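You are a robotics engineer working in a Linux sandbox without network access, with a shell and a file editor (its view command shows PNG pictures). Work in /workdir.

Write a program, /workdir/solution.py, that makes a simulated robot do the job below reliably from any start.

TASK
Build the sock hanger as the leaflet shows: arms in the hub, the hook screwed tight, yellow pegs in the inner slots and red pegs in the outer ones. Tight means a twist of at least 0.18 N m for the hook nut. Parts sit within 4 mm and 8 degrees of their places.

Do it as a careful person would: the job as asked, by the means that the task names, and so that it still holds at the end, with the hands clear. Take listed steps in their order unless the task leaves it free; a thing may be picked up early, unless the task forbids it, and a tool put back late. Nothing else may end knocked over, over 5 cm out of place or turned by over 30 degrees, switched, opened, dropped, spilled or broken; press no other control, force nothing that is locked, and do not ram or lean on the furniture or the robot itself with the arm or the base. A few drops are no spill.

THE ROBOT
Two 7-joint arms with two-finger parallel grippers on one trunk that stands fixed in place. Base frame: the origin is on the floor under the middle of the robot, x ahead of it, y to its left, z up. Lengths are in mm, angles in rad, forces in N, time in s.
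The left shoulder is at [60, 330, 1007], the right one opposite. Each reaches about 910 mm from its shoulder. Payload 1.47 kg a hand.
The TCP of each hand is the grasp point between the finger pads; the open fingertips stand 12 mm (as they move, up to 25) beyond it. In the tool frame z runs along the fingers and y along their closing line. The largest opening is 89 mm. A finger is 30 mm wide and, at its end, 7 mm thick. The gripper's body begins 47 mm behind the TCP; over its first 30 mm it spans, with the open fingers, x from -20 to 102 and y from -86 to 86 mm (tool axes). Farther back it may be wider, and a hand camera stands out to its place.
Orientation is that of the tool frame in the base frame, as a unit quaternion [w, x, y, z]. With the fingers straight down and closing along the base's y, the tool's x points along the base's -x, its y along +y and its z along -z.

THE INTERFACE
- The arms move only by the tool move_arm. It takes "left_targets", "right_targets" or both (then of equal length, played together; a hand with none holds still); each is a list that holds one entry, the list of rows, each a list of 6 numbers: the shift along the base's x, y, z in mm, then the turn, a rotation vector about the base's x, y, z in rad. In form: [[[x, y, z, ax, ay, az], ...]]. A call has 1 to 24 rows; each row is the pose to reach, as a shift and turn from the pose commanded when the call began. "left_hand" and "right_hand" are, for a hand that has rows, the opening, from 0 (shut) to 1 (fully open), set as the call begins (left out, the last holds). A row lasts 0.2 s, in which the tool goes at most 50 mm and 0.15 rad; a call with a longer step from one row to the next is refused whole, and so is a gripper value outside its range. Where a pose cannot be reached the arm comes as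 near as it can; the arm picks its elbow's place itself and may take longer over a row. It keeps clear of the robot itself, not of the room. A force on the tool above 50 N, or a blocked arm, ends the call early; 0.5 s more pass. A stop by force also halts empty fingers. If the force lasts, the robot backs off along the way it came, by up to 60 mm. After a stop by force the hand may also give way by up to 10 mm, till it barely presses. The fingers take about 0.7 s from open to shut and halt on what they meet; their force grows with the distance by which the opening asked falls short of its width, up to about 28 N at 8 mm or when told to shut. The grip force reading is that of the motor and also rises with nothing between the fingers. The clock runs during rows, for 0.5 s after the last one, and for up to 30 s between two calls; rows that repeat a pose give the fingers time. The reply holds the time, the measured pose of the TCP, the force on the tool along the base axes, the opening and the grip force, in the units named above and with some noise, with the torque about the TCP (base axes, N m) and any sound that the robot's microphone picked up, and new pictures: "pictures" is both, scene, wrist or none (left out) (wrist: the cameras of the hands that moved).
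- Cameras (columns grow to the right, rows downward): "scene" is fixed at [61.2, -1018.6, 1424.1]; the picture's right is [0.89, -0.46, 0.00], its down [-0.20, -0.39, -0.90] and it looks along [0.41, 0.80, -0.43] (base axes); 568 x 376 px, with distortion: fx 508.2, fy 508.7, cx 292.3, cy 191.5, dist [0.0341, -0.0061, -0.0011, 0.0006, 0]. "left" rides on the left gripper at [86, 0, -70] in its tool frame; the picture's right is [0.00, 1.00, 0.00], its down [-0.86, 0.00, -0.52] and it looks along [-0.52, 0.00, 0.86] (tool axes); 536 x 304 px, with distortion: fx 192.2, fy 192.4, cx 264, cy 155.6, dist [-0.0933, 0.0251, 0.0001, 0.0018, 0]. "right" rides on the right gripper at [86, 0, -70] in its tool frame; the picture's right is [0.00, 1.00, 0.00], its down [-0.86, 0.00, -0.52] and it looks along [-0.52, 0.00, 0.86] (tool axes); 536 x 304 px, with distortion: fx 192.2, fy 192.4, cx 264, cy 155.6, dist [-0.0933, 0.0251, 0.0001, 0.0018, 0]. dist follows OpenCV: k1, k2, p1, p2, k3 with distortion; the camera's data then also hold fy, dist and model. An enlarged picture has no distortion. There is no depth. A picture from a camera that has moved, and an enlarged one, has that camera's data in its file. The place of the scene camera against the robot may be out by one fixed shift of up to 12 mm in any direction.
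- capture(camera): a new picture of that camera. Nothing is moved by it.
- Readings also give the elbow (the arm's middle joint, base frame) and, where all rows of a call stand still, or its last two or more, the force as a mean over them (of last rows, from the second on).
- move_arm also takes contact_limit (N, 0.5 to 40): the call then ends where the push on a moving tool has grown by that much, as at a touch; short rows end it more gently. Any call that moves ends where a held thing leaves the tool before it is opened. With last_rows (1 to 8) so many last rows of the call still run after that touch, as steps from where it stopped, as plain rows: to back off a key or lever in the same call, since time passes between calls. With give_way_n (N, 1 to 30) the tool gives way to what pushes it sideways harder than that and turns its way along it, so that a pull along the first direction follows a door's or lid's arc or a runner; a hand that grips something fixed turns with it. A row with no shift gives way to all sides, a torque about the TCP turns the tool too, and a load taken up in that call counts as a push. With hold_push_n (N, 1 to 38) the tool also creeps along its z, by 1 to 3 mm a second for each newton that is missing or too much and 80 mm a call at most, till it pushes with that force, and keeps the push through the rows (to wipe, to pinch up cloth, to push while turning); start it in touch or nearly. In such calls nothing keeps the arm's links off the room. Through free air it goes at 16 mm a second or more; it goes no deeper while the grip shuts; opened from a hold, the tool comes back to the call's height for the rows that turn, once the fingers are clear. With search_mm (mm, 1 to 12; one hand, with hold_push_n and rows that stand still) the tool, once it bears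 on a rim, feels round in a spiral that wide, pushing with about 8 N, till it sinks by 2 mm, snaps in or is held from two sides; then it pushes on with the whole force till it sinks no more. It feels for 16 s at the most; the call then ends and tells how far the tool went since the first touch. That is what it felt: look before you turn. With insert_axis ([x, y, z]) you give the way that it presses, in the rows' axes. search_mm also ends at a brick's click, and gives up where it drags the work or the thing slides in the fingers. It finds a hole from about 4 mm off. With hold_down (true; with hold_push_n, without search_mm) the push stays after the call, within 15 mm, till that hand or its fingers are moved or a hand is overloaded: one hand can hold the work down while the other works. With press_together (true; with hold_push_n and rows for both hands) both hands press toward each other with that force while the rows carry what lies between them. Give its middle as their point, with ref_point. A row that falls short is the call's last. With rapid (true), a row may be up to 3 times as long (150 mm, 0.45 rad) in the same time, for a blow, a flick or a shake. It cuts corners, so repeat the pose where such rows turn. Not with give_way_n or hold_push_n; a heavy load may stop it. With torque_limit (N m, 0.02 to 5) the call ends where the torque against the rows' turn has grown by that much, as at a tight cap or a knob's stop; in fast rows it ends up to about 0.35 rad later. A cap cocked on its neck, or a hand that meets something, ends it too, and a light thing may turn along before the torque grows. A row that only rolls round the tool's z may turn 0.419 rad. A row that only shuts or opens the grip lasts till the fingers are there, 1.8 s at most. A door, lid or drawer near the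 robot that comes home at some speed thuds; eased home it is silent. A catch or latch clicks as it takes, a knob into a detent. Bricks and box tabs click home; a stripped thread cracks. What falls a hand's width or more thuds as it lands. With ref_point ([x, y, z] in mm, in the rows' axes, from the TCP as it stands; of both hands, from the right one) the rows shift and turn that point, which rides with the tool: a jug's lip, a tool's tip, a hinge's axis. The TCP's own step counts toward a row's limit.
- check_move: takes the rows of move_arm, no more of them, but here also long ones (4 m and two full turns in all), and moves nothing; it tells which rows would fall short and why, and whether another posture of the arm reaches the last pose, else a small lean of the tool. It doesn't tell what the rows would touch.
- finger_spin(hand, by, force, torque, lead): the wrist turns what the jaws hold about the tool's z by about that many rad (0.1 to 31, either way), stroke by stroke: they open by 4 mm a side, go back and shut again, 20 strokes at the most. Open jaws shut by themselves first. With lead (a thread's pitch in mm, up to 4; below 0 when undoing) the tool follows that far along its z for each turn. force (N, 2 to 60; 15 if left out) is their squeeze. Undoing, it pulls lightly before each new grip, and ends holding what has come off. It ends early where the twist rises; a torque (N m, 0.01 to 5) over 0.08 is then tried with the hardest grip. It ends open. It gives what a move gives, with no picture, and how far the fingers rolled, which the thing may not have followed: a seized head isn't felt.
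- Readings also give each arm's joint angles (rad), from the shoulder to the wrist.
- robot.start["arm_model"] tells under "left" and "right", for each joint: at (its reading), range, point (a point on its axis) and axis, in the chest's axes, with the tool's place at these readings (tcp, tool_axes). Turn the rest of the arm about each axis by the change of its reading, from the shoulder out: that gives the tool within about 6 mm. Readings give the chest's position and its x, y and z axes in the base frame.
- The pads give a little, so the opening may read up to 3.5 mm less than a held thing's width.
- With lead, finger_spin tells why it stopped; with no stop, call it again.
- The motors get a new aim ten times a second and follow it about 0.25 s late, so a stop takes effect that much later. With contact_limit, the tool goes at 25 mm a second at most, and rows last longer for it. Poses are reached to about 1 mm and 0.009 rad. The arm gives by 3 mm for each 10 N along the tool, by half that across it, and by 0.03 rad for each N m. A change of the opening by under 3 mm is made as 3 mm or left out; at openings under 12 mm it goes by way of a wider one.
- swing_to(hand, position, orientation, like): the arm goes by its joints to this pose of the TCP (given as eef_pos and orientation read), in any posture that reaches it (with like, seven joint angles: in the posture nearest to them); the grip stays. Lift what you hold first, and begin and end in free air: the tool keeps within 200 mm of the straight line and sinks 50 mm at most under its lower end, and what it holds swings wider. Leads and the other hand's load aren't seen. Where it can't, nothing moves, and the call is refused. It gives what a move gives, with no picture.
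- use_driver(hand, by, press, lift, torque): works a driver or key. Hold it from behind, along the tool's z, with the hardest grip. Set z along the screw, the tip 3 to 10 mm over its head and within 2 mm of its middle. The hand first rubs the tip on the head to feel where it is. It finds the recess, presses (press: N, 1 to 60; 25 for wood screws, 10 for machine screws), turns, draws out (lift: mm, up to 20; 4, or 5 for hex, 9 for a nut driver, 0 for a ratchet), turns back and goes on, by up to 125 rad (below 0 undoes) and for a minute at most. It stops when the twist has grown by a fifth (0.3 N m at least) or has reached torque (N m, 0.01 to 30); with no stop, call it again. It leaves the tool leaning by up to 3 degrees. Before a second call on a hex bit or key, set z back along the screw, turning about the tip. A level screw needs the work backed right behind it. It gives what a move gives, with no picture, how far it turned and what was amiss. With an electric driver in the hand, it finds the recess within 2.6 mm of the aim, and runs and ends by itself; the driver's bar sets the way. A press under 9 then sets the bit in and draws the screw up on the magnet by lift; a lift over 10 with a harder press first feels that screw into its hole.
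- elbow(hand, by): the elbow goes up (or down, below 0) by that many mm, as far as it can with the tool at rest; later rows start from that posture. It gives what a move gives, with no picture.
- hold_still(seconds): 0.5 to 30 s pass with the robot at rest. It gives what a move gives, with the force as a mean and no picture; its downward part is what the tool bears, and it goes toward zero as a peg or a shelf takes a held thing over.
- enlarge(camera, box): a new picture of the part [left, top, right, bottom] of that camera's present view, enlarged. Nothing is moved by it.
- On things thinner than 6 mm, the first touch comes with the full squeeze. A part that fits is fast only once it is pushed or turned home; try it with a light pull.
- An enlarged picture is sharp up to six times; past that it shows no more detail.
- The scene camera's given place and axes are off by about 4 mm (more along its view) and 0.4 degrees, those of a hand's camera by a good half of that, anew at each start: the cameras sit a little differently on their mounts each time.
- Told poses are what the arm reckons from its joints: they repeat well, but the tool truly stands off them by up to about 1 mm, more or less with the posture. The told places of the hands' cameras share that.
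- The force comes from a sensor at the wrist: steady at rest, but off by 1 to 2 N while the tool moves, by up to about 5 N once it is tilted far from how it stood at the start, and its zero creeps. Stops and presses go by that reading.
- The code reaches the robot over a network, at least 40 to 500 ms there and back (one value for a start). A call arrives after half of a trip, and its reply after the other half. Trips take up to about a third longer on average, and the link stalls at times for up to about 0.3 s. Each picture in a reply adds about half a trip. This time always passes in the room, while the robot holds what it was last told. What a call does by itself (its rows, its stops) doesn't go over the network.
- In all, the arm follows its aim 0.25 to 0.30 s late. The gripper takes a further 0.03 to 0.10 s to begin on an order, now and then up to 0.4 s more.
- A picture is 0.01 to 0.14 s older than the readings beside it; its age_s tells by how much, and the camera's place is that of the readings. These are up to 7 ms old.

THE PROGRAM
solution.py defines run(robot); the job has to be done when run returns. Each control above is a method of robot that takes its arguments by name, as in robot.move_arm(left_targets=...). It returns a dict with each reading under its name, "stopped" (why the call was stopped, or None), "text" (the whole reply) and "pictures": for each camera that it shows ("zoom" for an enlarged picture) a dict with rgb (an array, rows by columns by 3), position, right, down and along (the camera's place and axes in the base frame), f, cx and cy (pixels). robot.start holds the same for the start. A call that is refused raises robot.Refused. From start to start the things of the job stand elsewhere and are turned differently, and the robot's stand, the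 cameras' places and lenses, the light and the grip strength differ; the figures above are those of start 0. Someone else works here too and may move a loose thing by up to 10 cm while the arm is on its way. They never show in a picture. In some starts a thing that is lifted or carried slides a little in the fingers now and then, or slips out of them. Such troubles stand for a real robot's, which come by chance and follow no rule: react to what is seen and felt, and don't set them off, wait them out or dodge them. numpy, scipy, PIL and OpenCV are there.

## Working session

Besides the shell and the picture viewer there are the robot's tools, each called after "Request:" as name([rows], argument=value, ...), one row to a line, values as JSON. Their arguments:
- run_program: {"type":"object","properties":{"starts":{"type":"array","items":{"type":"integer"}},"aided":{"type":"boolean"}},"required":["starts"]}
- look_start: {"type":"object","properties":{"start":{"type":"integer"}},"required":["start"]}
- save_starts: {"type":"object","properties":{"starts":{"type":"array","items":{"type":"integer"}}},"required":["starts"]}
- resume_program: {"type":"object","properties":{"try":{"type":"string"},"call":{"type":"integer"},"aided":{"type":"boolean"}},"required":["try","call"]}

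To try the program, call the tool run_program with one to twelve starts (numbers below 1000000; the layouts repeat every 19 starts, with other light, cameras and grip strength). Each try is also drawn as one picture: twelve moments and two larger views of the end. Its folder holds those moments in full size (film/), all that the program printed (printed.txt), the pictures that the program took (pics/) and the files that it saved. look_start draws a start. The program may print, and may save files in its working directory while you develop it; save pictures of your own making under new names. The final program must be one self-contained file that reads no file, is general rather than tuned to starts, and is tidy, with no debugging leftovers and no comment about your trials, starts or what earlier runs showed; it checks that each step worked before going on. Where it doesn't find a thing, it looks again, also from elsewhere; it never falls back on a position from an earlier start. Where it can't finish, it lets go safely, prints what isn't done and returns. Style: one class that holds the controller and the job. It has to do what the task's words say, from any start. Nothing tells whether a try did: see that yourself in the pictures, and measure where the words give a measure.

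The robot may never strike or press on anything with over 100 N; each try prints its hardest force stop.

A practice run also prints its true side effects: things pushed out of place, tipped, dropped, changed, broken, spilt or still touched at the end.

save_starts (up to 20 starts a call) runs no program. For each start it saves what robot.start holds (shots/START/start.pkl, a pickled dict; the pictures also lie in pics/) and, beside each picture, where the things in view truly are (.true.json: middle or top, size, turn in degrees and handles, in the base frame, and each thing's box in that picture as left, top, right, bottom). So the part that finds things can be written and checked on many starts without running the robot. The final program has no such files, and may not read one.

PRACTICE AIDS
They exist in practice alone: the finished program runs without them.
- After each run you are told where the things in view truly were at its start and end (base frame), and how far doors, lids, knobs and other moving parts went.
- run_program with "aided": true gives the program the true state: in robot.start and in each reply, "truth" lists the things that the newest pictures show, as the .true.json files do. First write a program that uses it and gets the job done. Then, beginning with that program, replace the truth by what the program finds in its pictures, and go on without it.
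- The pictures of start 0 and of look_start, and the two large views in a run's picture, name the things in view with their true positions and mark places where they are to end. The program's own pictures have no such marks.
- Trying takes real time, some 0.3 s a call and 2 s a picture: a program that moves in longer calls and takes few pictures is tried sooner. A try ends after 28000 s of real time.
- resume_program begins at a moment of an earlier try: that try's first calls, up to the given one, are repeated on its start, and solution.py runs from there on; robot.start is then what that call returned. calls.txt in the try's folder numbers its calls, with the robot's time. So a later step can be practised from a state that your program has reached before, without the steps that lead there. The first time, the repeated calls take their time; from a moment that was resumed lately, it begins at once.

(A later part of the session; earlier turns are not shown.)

```bash
cd /workdir; wc -l dev/p*.py; cat dev/p2b_search.py
```

```text
  330 dev/p1_geometry.py
  124 dev/p2_vision.py
  337 dev/p2b_search.py
  285 dev/p3_control.py
  835 dev/p4_job.py
    4 dev/p5_run.py
 1915 total


# ---------------------------------------------------------------- searching

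def ramp(value, low, high):
    return np.clip((value - low) / (high - low), 0, 1)


def tint(rgb, colour):
    """How surely each pixel has the colour, whatever the brightness."""
    red, green, blue = np.moveaxis(rgb + 0.01, -1, 0)
    cool, pale, lit = green / red, blue / green, ramp(red + green, 0.1, 0.2)
    if colour == "teal":
        return lit * ramp(cool, 1.15, 1.7) * ramp(pale, 0.6, 0.72) * ramp(pale, 1.3, 1.15)
    if colour == "red":
        return lit * ramp(cool, 0.56, 0.42)
    if colour == "yellow":
        return lit * ramp(pale, 0.52, 0.4) * ramp(cool, 0.52, 0.62) * ramp(cool, 1.3, 1.15)
    return lit * ramp(cool * pale, 0.48, 0.62) * ramp(cool, 1.35, 1.2) * ramp(pale, 1.35, 1.2)


def coloured(views, body, pose, colour):
    """The share of the body that has the colour, where the views show it."""
    world, tints = apply(pose, body.core), []
    for view in views:
        pixels = project(view, world)
        tints += list(tint(sample(view.rgb, pixels[None]), colour)[0, inside(view, pixels, 1) & unblocked(view, world)])
    return np.mean(tints) if tints else 1.0


def edge_maps(view, colour):
    """For each direction, how clearly a pixel lies at an edge of the colour that faces that way."""
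    if colour not in view.maps:
        plain = colour in ("white", None)
        image = view.image if plain else cv2.GaussianBlur(tint(view.rgb, colour), (0, 0), 0.7)
        dx, dy = (np.atleast_3d(cv2.Sobel(image, cv2.CV_32F, *order)) / 8 for order in ((1, 0), (0, 1)))
        doubled = np.square(dx + 1j * dy).sum(2)
        strength = np.sqrt(np.abs(doubled))
        crest = np.maximum(strength - cv2.GaussianBlur(strength, (0, 0), 2), 0) ** 2
        crest /= crest + (0.12 * view.threshold if plain else 0.03) ** 2
        maps = []
        for k in range(BINS):
            aligned = np.maximum(np.cos(np.angle(doubled) - 2 * PI * k / BINS), 0) ** 3
            near = cv2.dilate((aligned * crest).astype(np.float32), np.ones((3, 3)))
            maps.append(cv2.GaussianBlur(near, (0, 0), 1) - 0.6 * cv2.GaussianBlur(near, (0, 0), 12))
        view.maps[colour] = np.pad(np.round(100 * np.array(maps)).astype(np.int8), [(0, 0)] + [(2 * SPAN,) * 2] * 2)
    return view.maps[colour]


def cast(view, pixel, point, normal):
    """Where a pixel's ray meets the plane through a point."""
    eye, ray = view.camera[:3, 3], view.camera[:3, :3] @ np.r_[(pixel - view.middle) / view.f, 1]
    return eye + ray * ((point - eye) @ normal) / (ray @ normal)


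def slide(view, body, colour, pose, reach, normal=Z):
    """Slides a body's outline over the view, up to reach mm in a plane, to where it scores best."""
    centre = apply(pose, body.centre)
    span = int(min(reach * view.f / norm(centre - view.camera[:3, 3]) + 1, SPAN - 1))
    _, pixels, normals = visible_edges(view, body, pose, -span)
    if len(pixels) < 12:
        return Record(pose=pose, score=0.0, count=len(pixels))
    bins = np.round(heading(normals.T) * BINS / PI).astype(int) % BINS
    columns, rows = (np.round(pixels).astype(int) + 2 * SPAN - span).T
    windows = np.lib.stride_tricks.sliding_window_view(edge_maps(view, colour), (2 * span + 1,) * 2, axis=(1, 2))
    sums = windows[bins, rows, columns].sum(0, dtype=np.int32)
    row, column = np.unravel_index(sums.argmax(), sums.shape)
    found = cast(view, project(view, centre) + (column - span, row - span), centre, normal)
    return Record(pose=shift(*(found - centre)) @ pose, score=sums.max() / 100 / (len(pixels) + 10), count=len(pixels))


def ranked(results):
    return sorted(results, key=lambda result: -result.score)


def slide_in_all(views, body, colour, pose, reach, normal, leeway):
    """Slides a body in each view and puts it where their rays meet, which may be about leeway mm off the plane."""
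    centre = apply(pose, body.centre)
    results = [slide(view, body, colour, pose, reach, normal) for view in views]
    stiffness, pull = np.outer(normal, normal) / leeway ** 2, np.zeros(3)
    for view, result in zip(views, results):
        found = apply(result.pose, body.centre)
        ray = unit(found - view.camera[:3, 3])
        across = (np.eye(3) - np.outer(ray, ray)) / 1.5 ** 2
        stiffness, pull = stiffness + across, pull + across @ (found - centre)
    return Record(pose=shift(*np.linalg.solve(stiffness, pull)) @ pose, score=sum(result.score for result in results),
                  count=sum(result.count for result in results))


def locate(views, body, colour, guesses, reach, spread, pivot=None, tries=3, trust=None):
    """The best fit to close views, starting from guessed poses that may be off by reach mm.

    Without a pivot the guesses slide over the table; with one they are of a held part and slide across the view.
    trust gives a weight for a result's score.
    """
    def best(results, count):
        results = ranked(results)[:8 * count + 8]
        for result in results if trust else ():
            result.score *= trust(result)
        return ranked(results)[:count]

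    centre = apply(guesses[0], body.centre)
    small = [reduced(view, centre) for view in views]
    normal = Z if pivot is None else unit(centre - views[0].camera[:3, 3])
    slid = best([slide_in_all(small, body, colour, guess, reach, normal, spread[2]) for guess in guesses], tries)
    rough = [fit(body, guess, small, (5, 3.5, 2.5, 2), spread, pivot) for guess in guesses[:1] + [s.pose for s in slid]]
    return best([fit(body, result.pose, views, (5, 3, 2, 2), spread, pivot) for result in rough], 1)[0]


def resting(body, rotation, lift=BOARD / 2):
    """The pose of a turned body that lies over the origin."""
    centred = rotation @ shift(*-body.centre)
    return shift(z=lift - apply(centred, body.corners)[:, 2].min()) @ centred


def spun(poses, step, low=0, high=360):
    return [turn(z=np.radians(yaw)) @ pose for pose in poses for yaw in np.arange(low, high, step)]


def blank(mask, view, pose, body):
    """Wipes a body, and a little round it, out of a view's mask."""
    hull = cv2.convexHull(project(view, apply(pose, body.corners)).clip(-5000, 5000).round().astype(np.int32))
    cv2.fillConvexPoly(mask, hull, 0)
    cv2.polylines(mask, [hull], True, 0, 5)


def sightings(view, body, colour, rests, table):
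    """Where a view from above seems to show a body in one of its rests: at its colour, or if white anywhere."""
    def best_at(place, reach):
        return ranked(slide(view, body, colour, shift(*place[:2], table) @ rest, reach) for rest in rests)[0]

    if colour == "white":
        rough = ranked(best_at(place, 58) for place in PLACES if abs(place[1] - view.camera[1, 3]) < 130)
        return [best_at(apply(result.pose, body.centre), 20) for result in rough[:3]]
    mask, found = tint(view.rgb, colour), []
    height = Z * (table + apply(rests[0], body.centre)[2])
    for _ in range(25):
        _, peak, _, pixel = cv2.minMaxLoc(cv2.GaussianBlur(mask, (0, 0), 3))
        if peak < 0.6:
            break
        place = cast(view, np.array(pixel), height, Z)
        cv2.circle(mask, pixel, 10, 0, -1)
        if unblocked(view, place[None])[0]:
            found.append(best_at(place, body.radius))
            if found[-1].score > 0.3:
                blank(mask, view, found[-1].pose, body)
    return found


def search(views, body, colour, rests, table):
    """The sightings of all views, best first, each scored by all the views that show its place."""
    results = []
    for seen in (seen for view in views for seen in sightings(view, body, colour, rests, table)):
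        centre = apply(seen.pose, body.centre)
        showing = [view for view in views
                   if inside(view, project(view, centre), 18) and unblocked(view, centre[None])[0]]
        scores = [slide(view, body, colour, seen.pose, 5).score * (0.5 + coloured([view], body, seen.pose, colour) / 2)
                  for view in showing]
        results.append(Record(pose=seen.pose, centre=centre, score=sum(scores) / (len(scores) + 0.2)))
    distinct = []
    for result in ranked(results):
        if all(norm(result.centre - other.centre) > 22 for other in distinct):
            distinct.append(result)
    return distinct


def blobs(views, colour, known, table):
    """The middles of the spaces, at any height, that several views show in the colour, known bodies left aside."""
    grid = np.moveaxis(np.mgrid[240:860:6, -520:780:6, 8:190:6], 0, -1) + table * Z
    points, votes, counts = grid.reshape(len(grid), -1, 3), 0, 0
    for view in views:
        mask, pixels = tint(view.rgb, colour), project(view, points)
        for pose, body in known:
            blank(mask, view, pose, body)
        shown = inside(view, pixels, 0)
        votes, counts = votes + shown * sample(cv2.GaussianBlur(mask, (0, 0), 1.5), pixels), counts + shown
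    labels, count = ndimage.label((votes > np.maximum(1.5, 0.62 * counts)).reshape(grid.shape[:3]))
    return [grid[labels == k].mean(0) for k in range(1, count + 1) if (labels == k).sum() >= 25]


def wood_map(view):
    """How surely each pixel shows the table's wood."""
    if "wood" not in view.maps:
        red, green, blue = np.moveaxis(cv2.GaussianBlur(view.rgb, (0, 0), 1) + 0.01, -1, 0)
        warm = (red > 0.25) & (green > 0.55 * red) & (green < 0.95 * red)
        ratio = blue / red / np.percentile(np.r_[(blue / red)[warm], 1], 11)
        view.maps["wood"] = (ramp(ratio, 1.32, 1.19) * ramp(ratio, 0.72, 0.82) * ramp(red, 0.1, 0.2)).astype(np.float32)
    return view.maps["wood"]


def bare_table(views, points):
    """How surely the views, above their fingers, show the table's wood at each point: a row a view, nan if unseen."""
    rows = []
    for view in views:
        pixels = project(view, points)
        shown = inside(view, pixels, 0) & (pixels[..., 1] < 0.62 * view.size[1])
        rows.append(np.where(shown, sample(wood_map(view), pixels), np.nan))
    return np.array(rows)


def find_leaflet(views, table):
    """The pose of the leaflet whose face hides the table while wood shows round it."""
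    def on_face(ups, sides):
        return np.array([(150 * up, 210 * side, 6 + 262 * up) for up in ups for side in sides])

    face = np.vstack([on_face((0.05, 0.3, 0.6), np.linspace(-0.94, 0.94, 9)), on_face((0.15, 0.45), (-0.94, 0.94))])
    rim = np.vstack([on_face((0.05, 0.15, 0.3, 0.45), (-1.07, 1.07)), line((-14, -210, 0), (-14, 210, 0), 14)[:, :3]])
    poses = np.array([shift(x, y, table) @ turn(z=yaw) for x in range(500, 1000, 12) for y in range(-150, 450, 15)
                      for yaw in np.arange(-0.28, 0.3, 0.07)])
    shares = []
    for points in (face, rim):
        wood = bare_table(views, np.einsum("nij,kj->nki", poses[:, :3, :3], points) + poses[:, None, :3, 3])
        shares.append(np.nansum(wood, (0, 2)) / (np.isfinite(wood).sum((0, 2)) + 5))
    scores = shares[1] - 2 * shares[0]
    return Record(pose=poses[scores.argmax()], score=scores.max())


# ---------------------------------------------------------------- the parts

def pinches(point, closing, approach, width, depth, cost=0.0, leans=(0.0,)):
    """Grasps in a part's frame: the pads close on both sides of a point and reach depth beyond it."""
    grasps = []
    for side, lean in product((1, -1), leans):
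        aside = 12 * np.sin(lean)
        level = frame(point, np.cross(side * closing, approach), side * closing, approach)
        pose = level @ shift(z=depth - (12 - abs(aside)) * abs(np.sin(lean))) @ turn(y=lean)
        grasps.append(Record(pose=pose @ shift(aside, 0, -fingertip(width)), width=width, cost=cost + 2 * abs(lean)))
    return grasps


def arm_grasps():
    grasps = []
    for x in (38, 52, 81, 102):
        cost = abs(x - 50) / 30
        above = pinches((x, 0, 0), Y, -Z, 21.9, 10, cost, (0, 0.35, -0.35, 0.7, -0.7))
        for grasp in above:
            grasp.cost += 2.5 * (grasp.pose[0, 0] > 0)    # the camera should look down on the head
        grasps += above + pinches((x, 0, -11.8), Y, Z, 21.9, 8.5, 0.0, (0, 0.4, -0.4))
        for s in (1, -1):
            grasps += pinches((max(x, 45), 11 * s, -5.9), Z, -s * Y, 11.8, 15, 0.0, (0, 0.4, -0.4))
    return grasps


def peg_grasps():
    grasps = pinches((0, 0, 0), Y, -Z, 16, 9, 0.0, (0, 0.3, -0.3, 0.6, -0.6))
    grasps += pinches((0, 0, 0), X, -Z, 24, 9, 2.5, (0, 0.3, -0.3))
    for s in (1, -1):
        grasps += pinches((0, 5.5 * s, -52), X, -s * Y, 13.8, 8.5, 0.0, (0, 0.4, -0.4))
        grasps += pinches((6.9 * s, 0, -52), Y, -s * X, 11.1, 9.5, 0.0, (0, 0.4, -0.4))
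    return grasps


def nut_grasps():
    grasps = pinches((0, 0, RING), Y, -Z, 8, 19)
    for s in (1, -1):
        grasps += pinches((0, 0, RING), Y, s * X, 8, 4, 1.0, (0, 0.4, -0.4))
    for roll in np.arange(12) * PI / 6:
        across, inwards = turn(z=roll)[:3, :2].T
        grasps += pinches((0, 0, 2), across, inwards, 54, 12, 0.0, (0, 0.35, -0.35))
    return grasps


def hub_grasps():
    crown = [grasp for across in (X, Y) for grasp in pinches((0, 0, 0), across, -Z, 55.9, 14, 0, (0, 0.3, -0.3))]
    return crown + [grasp for across in (X, Y) for grasp in pinches((0, 0, STUD), across, -Z, 8, 9, 3, (0, 0.3))]


def shows_origin(hand, grasp):
    """Whether the hand's camera has the origin of a part in view when the tool is at a pose in the part's frame."""
    _, down, along = inv(grasp @ hand.mount)[:3, 3]
    return down < 0.56 * along


def stands(body, pose):
    """Whether it is a peg that stands upright, as in its rack."""
    return body is PEG and pose[2, 2] > 0.97


def new_part(kind, pose):
    """The note on a part; rack is the piece of rack that is taken to be there as long as the part seems to be."""
    return Record(kind=kind, shape=kind.shape, pose=pose, setbacks=0, rack=None)


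def centre_of(part):
    return apply(part.pose, part.shape.centre)


def heights_of(part):
    return apply(part.pose, part.shape.corners)[:, 2]


def new_socket(kind, holder, place):
    """The note on a place, in the frame of the thing that holds it, where a part of a kind belongs."""
    return Record(kind=kind, holder=holder, place=place, part=None, setbacks=0)


def place_of(socket):
    return socket.holder.pose @ socket.place


def peg_kind(colour):
    lying = [resting(PEG, turn(x=PI / 2 + 0.04)), resting(PEG, turn(y=PI / 2 + 0.11))]
    return Record(name=colour + " peg", shape=PEG, colour=colour, grasps=peg_grasps(),
                  entry=PEG_LENGTH - PEG_HEAD, lift=PEG_LENGTH + 22, sure=0.53,
                  rests=spun([resting(PEG, LEVEL, BOARD)], 12, 0, 180), falls=spun(lying, 10),
                  flips=spun([LEVEL, about(PEG.centre, turn(x=PI))], 30, 0, 180), symmetry=spun([LEVEL], 180))


LEVEL = np.eye(4)
BACK = shift(z=-60)
UPSIDE_DOWN = about((0, 0, -5.9), turn(x=PI))
WOBBLES = [turn(0, *tilt) for tilt in product((0, -0.1, 0.1), repeat=2)]
JIGGLES = [turn(*angles) for angles in product((-0.3, -0.15, 0, 0.15, 0.3), repeat=3)]
TUMBLES = [turn(*angles) for angles in Rotation.random(2500, 0).as_rotvec()]
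SEATS = spun([shift(ARM_SEAT)], 90)
PLACES = list(product(range(310, 830, 100), range(-500, 760, 100)))    # a grid over all that the arms reach

# A kind of part: its looks and grasps, how far over its place it enters (entry) and is carried (lift), the score at
# which it counts as seen (sure), how it usually rests and may have fallen (rests, falls), the turns that look alike
# from afar (flips), and the turns in which it fits its place (symmetry).
ARMS = Record(name="arm", shape=ARM, colour="teal", grasps=arm_grasps(),
              entry=20.0, lift=55.0, sure=0.67,
              rests=spun([resting(ARM, turn(x=roll)) for roll in (0, PI / 2)], 6), falls=[],
              flips=[about((71.5, 0, -5.9), turn(z=yaw) @ turn(x=k * PI / 8)) for yaw in (0, PI) for k in range(16)],
              symmetry=[LEVEL])
HOOK = Record(name="hook nut", shape=NUT, colour="white", grasps=nut_grasps(),
              entry=STUD - THREAD, lift=70.0, sure=0.48,
              rests=spun([resting(NUT, turn(y=-PI / 2))]
                         + [resting(NUT, turn(y=-1.9) @ turn(z=s * PI / 2), 2) for s in (1, -1)], 9),
              falls=spun([resting(NUT, turn(y=PI / 2)), resting(NUT, LEVEL)], 12),
              flips=spun([LEVEL], 45), symmetry=spun([LEVEL], 60, 0, 180))
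YELLOW, RED = peg_kind("yellow"), peg_kind("red")
HUBS = Record(name="hub", shape=HUB, colour="white", grasps=hub_grasps(), lift=3.0,
              rests=spun([resting(HUB, LEVEL, 0)], 10, 0, 90))
STEPS = ARMS, HOOK, YELLOW, RED
COUNTS = {kind.name: 1 if kind is HOOK else len(SEATS) for kind in STEPS}
PARTS = sum(COUNTS.values())
```

```bash
cd /workdir; cat dev/p4_job.py | head -420
```

```text
    def views_of(self, hands, point, radius, angles, count):
        """Up to count views of a point from (yaw, lean, reach) angles, by the first of the hands that can take any."""
        for hand in hands:
            outwards, views = heading(point - hand.points[0]), []
            self.park(self.hands[OTHER[hand.name]])
            for yaw, lean, reach in angles:
                goal = self.viewpoint(hand, point, upright(outwards + yaw, lean), reach)
                if len(views) < count and self.travel(hand, goal, optional=True):
                    views.append(self.look(hand, point[None], radius))
            if views:
                return views
        raise Setback("there is no place to look from")

    def hands_near(self, point):
        """Both hands, first the one that is nearer to the point or free."""
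        return sorted(self.hands.values(), key=lambda hand: norm(point - hand.points[0]) + 400 * bool(hand.load))

    def spot(self, thing, views, guesses, reach, spread, pivot=None, tries=3):
        """Fits a thing to views in which all other things may hide parts of it."""
        for view in views:
            view.blinds = view.grippers + self.obstacles(thing)
        return locate(views, thing.shape, thing.kind.colour, guesses, reach, spread, pivot, tries)

    def identify(self, part, views):
        """The best fit of a part near its noted pose or, where that fits poorly, in any attitude."""
        body, colour = part.shape, part.kind.colour
        racked = [peg for peg in self.loose(YELLOW) + self.loose(RED) if stands(PEG, peg.pose)]
        solids = [(thing.pose, thing.shape) for thing in [self.hub] + self.mounted() + racked if thing is not part]

        def trust(found):
            """Enough of the part has to show, in its colour, neither under the table nor within another thing."""
            shown = min(1, found.count / len(body.edges) / 0.6)
            share = ramp(coloured(views, body, found.pose, colour), 0, 0.5)
            over_table = ramp(apply(found.pose, body.corners)[:, 2].min() - self.table, -14, -4)
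            return shown * share * over_table * ramp(gap(apply(found.pose, body.core), solids), -4, 0)

        def best_of(guesses, reach, tries):
            return locate(views, body, colour, guesses, reach, (10, 10, 8, 0.2, 0.2, 0.2), None, tries, trust)

        def turned(pose, turns):
            return [pose @ about(body.centre, rotation) for rotation in turns]

        def alike(pose):
            return [guess for flip in part.kind.flips for guess in turned(pose @ flip, WOBBLES)]

        for view in views:
            view.blinds = view.grippers + self.obstacles(part)
        found = best_of(alike(part.pose), 30, 24)
        if found.score >= 0.7:
            return ranked([found, best_of(alike(found.pose), 4, 12)])[0]
        for view in views:
            view.blinds = view.grippers + solids
        found = ranked([found, best_of(turned(part.pose, TUMBLES), 45, 50)])[0]
        for _ in range(3):
            found = ranked([found, best_of(turned(found.pose, [LEVEL] + JIGGLES) + alike(found.pose), 8, 24)])[0]
        return found

    def inspect(self, part):
        """Looks closely at a part from two sides, notes its pose or forgets it, and tells whether it is there."""
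        centre = centre_of(part)
        angles = [(0.8, -0.15, 190), (-0.8, -0.15, 190), (0, 0.7, 210), (1.6, -0.1, 190), (-1.6, -0.1, 190),
                  (0.7, 0.7, 230), (-0.7, 0.7, 230), (0, 0.3, 260), (0, 0.75, 280), (0, 0.8, 350)]
        angles = np.add(angles, (wrap(0.27 * (part.setbacks + len(self.misses)), 0.9), 0, 0))
        found = self.identify(part, self.views_of(self.hands_near(centre), centre, part.shape.radius + 20, angles, 2))
        standing = stands(part.shape, found.pose)
        there = found.score > (FOUND if standing else part.kind.sure)
        if there:
            part.pose = found.pose
            self.forget([other for other in self.loose(part.kind) if other is not part
                         and gap(apply(other.pose, other.shape.core), [(part.pose, part.shape)]) < -1])
        else:
            self.misses.append((part.kind, centre))
            self.forget([part])
        if not (there and standing):
            self.forget([part.rack])
        part.rack = None
        return there

    def check_load(self, hand):
        """Measures how the part lies in the fingers, and tells whether it has stayed as it was."""
        part = hand.load
        if self.opening(hand) < 2:
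            raise Setback(f"the {part.kind.name} has slipped out of the fingers")
        view = self.look(hand, apply(hand.aim @ part.grip, part.shape.corners), 10)
        pivot = view.tool @ shift(z=18)
        before = view.tool @ part.grip
        found = self.spot(part, [view], [before], 3, (1.5, 0.4, 1.5, 0.01, 0.02, 0.01), pivot)
        if found.score < 0.62:
            slips = [pivot @ shift(z=z) @ turn(y=pitch) @ inv(pivot) @ before
                     for z in (-3, 0, 3, 6) for pitch in np.arange(-0.6, 0.61, 0.06)]
            slid = self.spot(part, [view], slips, 12, (3, 0.6, 3, 0.02, 0.1, 0.02), pivot, 6)
            found = slid if slid.score * min(1, 1.4 * slid.count / (found.count + 1)) > found.score + 0.06 else found
        if part.kind is ARMS and shows_origin(hand, inv(part.grip)):    # only its head tells an arm's top side
            flipped = self.spot(part, [view], [found.pose @ UPSIDE_DOWN], 3, (1.5, 0.6, 1.5, 0.02, 0.03, 0.02), pivot)
            found = flipped if flipped.score > found.score + 0.05 else found
        if found.score < 0.3:
            self.put_down(hand)
            raise Setback(f"the {part.kind.name} was not seen in the fingers")
        part.pose, part.grip = found.pose, inv(view.tool) @ found.pose
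        return strayed(part.shape, before, found.pose) < 4

    # ------------------------------------------------------------ the hanger and the table

    def mounted(self):
        return [socket.part for socket in self.sockets if socket.part]

    def loose(self, kind):
        return [thing for thing in self.things if thing.kind is kind and not among(thing, self.mounted())]

    def empty(self, kind):
        return [socket for socket in self.sockets if socket.kind is kind and not socket.part]

    def missing(self, kind):
        return COUNTS[kind.name] - sum(thing.kind is kind for thing in self.things)

    def forget(self, parts):
        self.things = [thing for thing in self.things if not among(thing, parts)]

    def note_hanger(self, pose):
        """Notes a new place of the hub on the table, and with it of all that is mounted on it."""
        pose = shift(*pose[:2, 3], self.table + HUB_HEIGHT) @ turn(z=heading(pose[:3, 0]))
        for part in self.mounted():
            part.pose = pose @ inv(self.hub.pose) @ part.pose
        self.hub.pose = pose

    def level_arms(self):
        """Notes the arms as the nut holds them: level in their seats, each turned within its play."""
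        for socket in self.sockets[:len(SEATS)]:
            seat = place_of(socket)
            socket.part.pose = seat @ about((8, 0, 0), turn(z=heading((inv(seat) @ socket.part.pose)[:3, 0])))

    def find_hanger(self, views, far=False):
        """Fits the hub with its arms to views, near its noted place or also far from it. Tells whether it is found."""
        members = [self.hub] + [part for part in self.mounted() if part.kind is ARMS]
        body = joined([(inv(self.hub.pose) @ thing.pose, thing.shape) for thing in members])
        for view in views:
            view.blinds = view.grippers + self.obstacles(*members)
        offsets, steps, reach = ((0, -80, 80), 11, 45) if far else ((0,), 4, 12)
        guesses = [shift(x, y) @ self.hub.pose @ turn(z=0.07 * k)
                   for x, y in product(offsets, repeat=2) for k in sorted(range(-steps, steps + 1), key=abs)]
        found = locate(views, body, None, guesses, reach, (4, 4, 0.7, 0.002, 0.002, 0.06))
        if found.score > FOUND:
            self.note_hanger(found.pose)
        return found.score > FOUND

    def view_hanger(self, count=1):
        """Views of the whole hanger from above, if it stands about where it is thought to; else none."""
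        centre = apply(self.hub.pose, (0, 0, -20))
        angles = [(0.6, 0, 330), (-0.6, 0, 330), (0, 0.3, 330), (0, 0.7, 340), (0.6, 0.7, 340), (0, 0.85, 400)]
        views = self.views_of(self.hands_near(centre), centre, 135, angles, count)
        return views if self.find_hanger(views) or (self.find_hanger(views, True) and self.find_hanger(views)) else []

    def audit(self, views):
        """Corrects the notes on arms and pegs from views of the hanger; a doubtful part is looked at closely."""
        for socket in self.sockets:
            kind, pose = socket.kind, place_of(socket)
            if kind is HOOK or (kind is ARMS and self.stud.part):
                continue
            near = [part for part in self.loose(kind) if not self.holder(part) and part.pose[2, 3] > pose[2, 3] - 20
                    and norm((part.pose - pose)[:2, 3]) < 30]
            part = socket.part or (near + [new_part(kind, pose)])[0]
            found = self.spot(part, views, [pose], 2, (1, 1, 4 if kind is ARMS else 2, 0.02, 0.03, 0.05), pose, 1)
            if found.score > kind.sure and coloured(views, kind.shape, found.pose, kind.colour) > 0.3:
                if socket.part is None or not self.sits(found.pose, socket):
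                    self.things += [] if among(part, self.things) else [part]
                    part.pose, socket.part = found.pose, part if self.sits(found.pose, socket) else None
            elif socket.part and not (self.inspect(part) and self.sits(part.pose, socket)):
                socket.part = None

    def calibrate(self, hand):
        """Views of the hub from many sides give the camera's true place on the hand, and the table's height."""
        angles = [(0, 0.27, 230), (1.5, -0.15, 190), (1.5, 0.6, 190), (0, -0.2, 170), (-1.5, 0.6, 190),
                  (-1.5, -0.15, 190), (0, 0.7, 190), (0.8, 0.7, 240), (-0.8, 0.7, 240), (0, 0.9, 280)]
        views = self.views_of([hand], apply(self.hub.pose, (0, 0, -25)), 68, angles, 6)
        second = self.hands[OTHER[hand.name]].calibrated
        first = self.spot(self.hub, views[:1], [self.hub.pose], 20, (8, 8, 2, 0.005, 0.005, 0.1))
        spread = (1, 1, 0.5, 0.002, 0.002, 0.01) if second else (5, 5, 3, 0.002, 0.002, 0.1)
        found = fit(HUB, self.hub.pose if second else first.pose, views, (18, 14, 10, 7, 5, 3, 2, 2), spread,
                    trim=(2, 2, 2, 0.005, 0.005, 0.005))
        if found.score < 0.6:
            raise Setback("the hub is not where it was seen")
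        hand.trim, hand.calibrated = inv(views[0].told) @ views[0].camera, True
        if not second:
            self.table = found.pose[2, 3] - HUB_HEIGHT
            self.note_hanger(found.pose)

    def scan(self):
        """Enlarged views of the table strip by strip, and wide views of its middle, from other places each time."""
        aside, lean = ((0, 0.27), (55, 0.45), (-55, 0.1))[self.scans % 3]
        self.scans += 1
        close, wide = [], []
        for hand, strips in ((self.right, (-410, -270, -130)), (self.left, (0, 150, 300, 450, 600))):
            self.park(self.hands[OTHER[hand.name]])
            for y in np.add(strips, aside):
                height, yaw = self.table + 20, np.copysign(PI / 2, y - hand.points[0, 1])
                if self.travel(hand, self.viewpoint(hand, (530, y, height), upright(yaw, lean), 480), optional=True):
                    close.append(self.look(hand, box(200, 860, y - 170, y + 170, height, height), 0))
                    if -200 < y < 370:
                        wide.append(self.look(hand))
        if not wide:
            raise Setback("the hands find no place to look over the table from")
        return close, wide

    def survey(self):
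        """Looks over the whole table for the leaflet, the hanger and the parts that are still to be mounted."""
        views, wide = self.scan()
        self.wide_views = self.wide_views[:5] + wide
        leaflet = find_leaflet(wide, self.table)
        if leaflet.score > 0.5:
            self.leaflet.pose = leaflet.pose
        if self.leaflet.pose is None:
            raise Setback("the leaflet is not found")
        if self.hub.pose is None or not self.view_hanger():
            for view in views:
                view.blinds = view.grippers + [(self.leaflet.pose, LEAFLET)]
            for lead in search(views, HUB, HUBS.colour, HUBS.rests, self.table)[:4]:
                before = lead.pose if self.hub.pose is None else self.hub.pose
                self.note_hanger(min((lead.pose @ quarter for quarter in spun([LEVEL], 90)),
                                     key=lambda pose: apart(pose, before)[1]))
                if self.view_hanger():
                    break
            else:
                raise Setback("the hub is not found")
        for hand in self.hands.values():
            if not hand.calibrated:
                self.calibrate(hand)
        held = [hand.load for hand in self.hands.values()]
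        kinds = [kind for kind in (ARMS, YELLOW, RED, HOOK) if self.missing(kind)]
        self.forget([part for kind in kinds for part in self.loose(kind) if not among(part, held)])
        standing = [(thing.pose, thing.shape) for thing in [self.leaflet, self.hub] + self.mounted()]
        for view in views:
            view.camera, view.blinds = view.told @ view.hand.trim, view.grippers + standing
        for kind in kinds:
            self.note_parts(kind, views)
        self.surveyed = True

    def racks(self):
        return [thing for thing in self.things if thing.shape is RACK]

    def strays(self, kind, views):
        """Where the views show something in a kind's colour that is not noted."""
        known = [(thing.pose, thing.shape) for thing in self.things if thing.kind is kind or thing is self.leaflet]
        return [] if kind is HOOK else blobs(views, kind.colour, known, self.table)

    def note_parts(self, kind, views):
        """Notes the likeliest sightings as the missing parts of a kind. What else is seen at first is doubted later."""
        def merit(lead):
            doubts = sum(other is kind and norm(lead.centre - centre) < 35 for other, centre in self.misses)
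            doubts += gap(apply(lead.pose, kind.shape.skin), self.obstacles(*self.racks())) < -2.5
            return lead.score * 0.6 ** doubts * (1.3 if stands(kind.shape, lead.pose) else 1)

        leads = search(views, kind.shape, kind.colour, kind.rests + kind.falls * self.surveyed, self.table)
        if self.surveyed:
            lying = turn(x=PI / 2) @ shift(*-kind.shape.centre)
            leads += [Record(pose=shift(*at) @ lying, centre=at, score=0.25) for at in self.strays(kind, views)]
        while leads and self.missing(kind) > 0:
            part = new_part(kind, leads.pop(np.argmax([merit(lead) for lead in leads])).pose)
            self.things.append(part)
            if stands(kind.shape, part.pose) and all(apart(rack.pose, part.pose)[0] > 20 for rack in self.racks()):
                part.rack = Record(kind=None, shape=RACK, pose=part.pose)
                self.things.append(part.rack)
        if not self.surveyed:
            self.misses += [(kind, centre) for centre in self.strays(kind, views)]

    def let_fall(self, part):
        """Notes a part that has slipped from the fingers on the first thing below it."""
        obstacles = self.obstacles(part)
        while heights_of(part).min() > self.table + BOARD and room(part.pose, part.shape, obstacles) > 0:
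            part.pose = shift(z=-4) @ part.pose

    # ------------------------------------------------------------ planning

    def stations(self, hand, part, pose, grasps, socket=None):
        """The grasps by which the arm reaches the part at a pose, backs off from it and lifts it."""
        grasps = [grasp for grasp in grasps
                  if (pose @ grasp.pose)[2, 2] < -0.6 and (socket is None or shows_origin(hand, grasp.pose))]
        tools = np.reshape([pose @ grasp.pose for grasp in grasps], (-1, 4, 4))
        postures, strains = self.postures(hand, np.stack([tools, tools @ BACK, shift(z=part.kind.lift) @ tools], 1))
        weight, doubt = (1, 3 * socket.setbacks) if socket else (0.2, 0)
        return [Record(hand=hand, grasp=grasp, pose=pose, tool=tool, postures=q, socket=socket, crowding=None,
                       pivot=None, sure=FOUND, cost=strain.sum() + 3 * (1 + tool[2, 2]) + weight * grasp.cost + doubt)
                for grasp, tool, q, strain in zip(grasps, tools, postures.reshape(-1, 3, 7), strains.reshape(-1, 3))
                if strain.sum() < np.inf and np.ptp(q, axis=0).max() < 1]

    def crowding(self, station, part):
        """A cost for how little room a station leaves; picks the opening that leaves the most."""
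        if station.crowding is None:
            obstacles, tool = self.obstacles(part), station.tool
            floor = np.clip(apply(station.pose, part.shape.corners)[:, 2].min(), self.table, self.table + BOARD)
            choices = []
            for slack in (20, 13, 8, 4.5):
                gripper = gripper_shape(round(station.grasp.width + slack))
                heights = apply(tool, gripper.skin)[:, 2] - floor
                over_floor = np.where(gripper.skin[:, 2] > -20, 3 * heights + 3, heights - 15).min()
                choices.append((min(room(tool, gripper, obstacles), over_floor, slack / 2), slack))
            least, slack = max(choices)
            station.opening = station.grasp.width + slack
            gripper = gripper_shape(round(station.opening))
            for step in (tool @ BACK, shift(z=part.kind.lift / 2) @ tool, shift(z=part.kind.lift) @ tool):
                least = min(least, room(step, gripper, obstacles))
            for posture in station.postures:
                least = min(least, self.arm_gap(self.stance(station.hand, posture), obstacles) - 10)
            station.crowding = max(0, 8 - least) ** 2 / 8 if least > 0.8 else np.inf
        return station.crowding

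    def direct(self, part, starts, ends):
        """The cheapest pair of stations that have the same hand and grasp, or None."""
        def bound(pair):
            return pair[0].cost + pair[1].cost

        pairs = [(a, b) for a, b in product(starts, ends) if a.hand is b.hand and a.grasp is b.grasp]
        return cheapest(sorted(pairs, key=bound), bound, lambda pair: sum(self.crowding(end, part) for end in pair))

    def meeting(self, part, giver, taker):
        """Where in the air the part can pass from one hand's grasp to the other's, or None."""
        a, b = giver.grasp.pose, taker.grasp.pose
        shapes = [gripper_shape(round(side.grasp.width + 20)) for side in (giver, taker)]
        passes = [(a, b), (a @ shift(z=-25), b), (a, b @ shift(z=-25)), (a @ BACK, b), (a, b @ BACK)]
        if a[:3, 2] @ b[:3, 2] > 0.5 or any(room(p, shapes[0], [(q, shapes[1])]) < 9 for p, q in passes):
            return None
        across = unit(a[:3, 2] - b[:3, 2])
        down = a[:3, 2] + b[:3, 2] - 0.01 * (a[:3, 0] + a[:3, 1])
        down = unit(down - across * (down @ across))
        local = frame((a[:3, 3] + b[:3, 3]) / 2, across, np.cross(down, across), down)
        options = list(product((-150, 0, 150), (170, 260), (0, 0.5, -0.5), (0, 0.6, -0.6, 1.2, -1.2)))
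        poses = np.array([shift(self.hub.pose[0, 3], y, self.table + z) @ upright(yaw - giver.hand.side * PI / 2)
                          @ turn(x=roll) for y, z, yaw, roll in options]) @ inv(local)
        costs, sides = np.abs(options) @ (0.001, 0.004, 0.4, 0.4), []
        for side in (giver, taker):
            tools = poses @ side.grasp.pose
            postures, strains = self.postures(side.hand, np.stack([tools, tools @ BACK], 1))
            sides.append(postures.reshape(-1, 2, 7))
            costs += strains.reshape(-1, 2).sum(1) + np.where(np.ptp(sides[-1], axis=1).max(1) < 1, 0, np.inf)
        obstacles = self.obstacles(part)
        for k in np.argsort(costs)[:min(40, np.isfinite(costs).sum())]:
            stances = [[self.stance(side.hand, q, side.grasp.width + 20) for q in postures[k]]
                       for side, postures in zip((giver, taker), sides)]
            if (room(poses[k], part.shape, obstacles) > 22
                    and all(self.mutual_gap(p, q) > 22 for p, q in product(*stances))
                    and all(self.free_room(stance, obstacles) > 22 for stance in stances[0] + stances[1])):
                return Record(pose=poses[k], hand=taker.hand, grasp=taker.grasp, opening=taker.grasp.width + 20,
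                              pivot=poses[k] @ shift(*part.shape.centre), sure=0.6 * FOUND, cost=costs[k])
        return None

    def plan(self, part):
        """The cheapest way of a part into an empty socket: a first station, any hand-overs and a last station."""
        kind, holder = part.kind, self.holder(part)
        grasps = {name: kind.grasps for name in HANDS}
        if holder:
            held = Record(pose=inv(part.grip), width=self.opening(holder), cost=0.0)
            starts = [Record(hand=holder, grasp=held, cost=0.0, crowding=0.0)]
            grasps[holder.name] = kind.grasps + [held]
        elif self.covered(part):
            return None
        else:
            starts = [s for hand in self.hands.values() for s in self.stations(hand, part, part.pose, kind.grasps)]
        ends = [end for hand, socket, twist in product(self.hands.values(), self.empty(kind), kind.symmetry)
                for end in self.stations(hand, part, place_of(socket) @ twist, grasps[hand.name], socket)]
        direct = self.direct(part, starts, ends)
        if direct:
            return direct
        starts, ends = self.roomy(part, starts), self.roomy(part, ends)
        pairs = sorted(product(starts, ends), key=lambda pair: sum(end.cost + end.crowding for end in pair))
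        for start, end in pairs:
            meeting = start.hand is not end.hand and self.meeting(part, start, end)
            if meeting:
                return start, meeting, end
        for start, end in [pair for pair in pairs if pair[0].hand is pair[1].hand][:12]:
            for grasp in sorted(kind.grasps, key=lambda grasp: grasp.cost):
                middle = Record(hand=self.hands[OTHER[start.hand.name]], grasp=grasp)
                first = self.meeting(part, start, middle)
                second = first and self.meeting(part, middle, end)
                if second:
                    return start, first, second, end
        return None

    def covered(self, part):
        """Whether a part lies under the hanger so that, lifted, it would take the hanger along."""
        over = [(thing.pose, thing.shape) for thing in [self.hub] + self.mounted()]
        lifted = [shift(z=z) @ part.pose for z in np.linspace(20, part.kind.lift, 9)]
        return (heights_of(part).max() < self.hub.pose[2, 3] - 10
                and any(room(pose, part.shape, over) < 1 for pose in lifted))

    def roomy(self, part, stations):
        """Of the stations with room enough, the cheapest for each hand and grasp."""
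        chosen = {}
        for station in sorted(stations, key=lambda station: station.cost):
            key = station.hand.name, id(station.grasp)
            if key not in chosen and self.crowding(station, part) < np.inf:
                chosen[key] = station
        return list(chosen.values())

    def holder(self, part):
        return next((hand for hand in self.hands.values() if hand.load is part), None)

    def awkwardness(self, places):
        """For each place of the hub: how far the arms would have to stretch, and how near other things would be."""
        def stretch(points):
            reach = np.array([norm(points - hand.points[0, :2], axis=-1) for hand in self.hands.values()])
            return (np.maximum(reach - 650, 0) / 60) ** 2 + (np.maximum(300 - reach, 0) / 40) ** 2

        cost = 6 * stretch(places).min(0)
        for kind, radius in ((ARMS, 60), (YELLOW, ARM_SEAT + SLOTS["yellow"]), (RED, ARM_SEAT + SLOTS["red"])):
            parts = np.reshape([centre_of(part)[:2] for part in self.loose(kind)], (-1, 2))
            orders = np.array(list(permutations(range(4), len(parts))), int)
            for yaw in (0, PI / 6, PI / 3):
                slots = np.array([apply(turn(z=yaw + k * PI / 2), radius * X)[:2] for k in range(4)])
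                both = stretch(parts)[:, None, :, None] + stretch(places[:, None] + slots)[:, :, None]
                cost += both.min(0)[:, np.arange(len(parts)), orders].sum(2).min(1) / 3
        for kind, wanted in zip(STEPS, (140, 190, 190, 190)):
            for part in self.loose(kind):
                cost += (np.maximum(wanted - norm(places - centre_of(part)[:2], axis=1), 0) / 25) ** 2
        ahead = -apply(inv(self.leaflet.pose), np.c_[places, np.zeros(len(places))])[:, 0]
        return cost + (np.maximum(150 - ahead, 0) / 25) ** 2

    def bare(self, places):
        """Whether the first or the last survey saw the table's wood at these (x, y) places."""
        points = np.c_[places, np.full(len(places), self.table)]
        return (np.nan_to_num(bare_table(self.wide_views, points[None])[:, 0]).max(0) < 0.5).sum() <= 1
```

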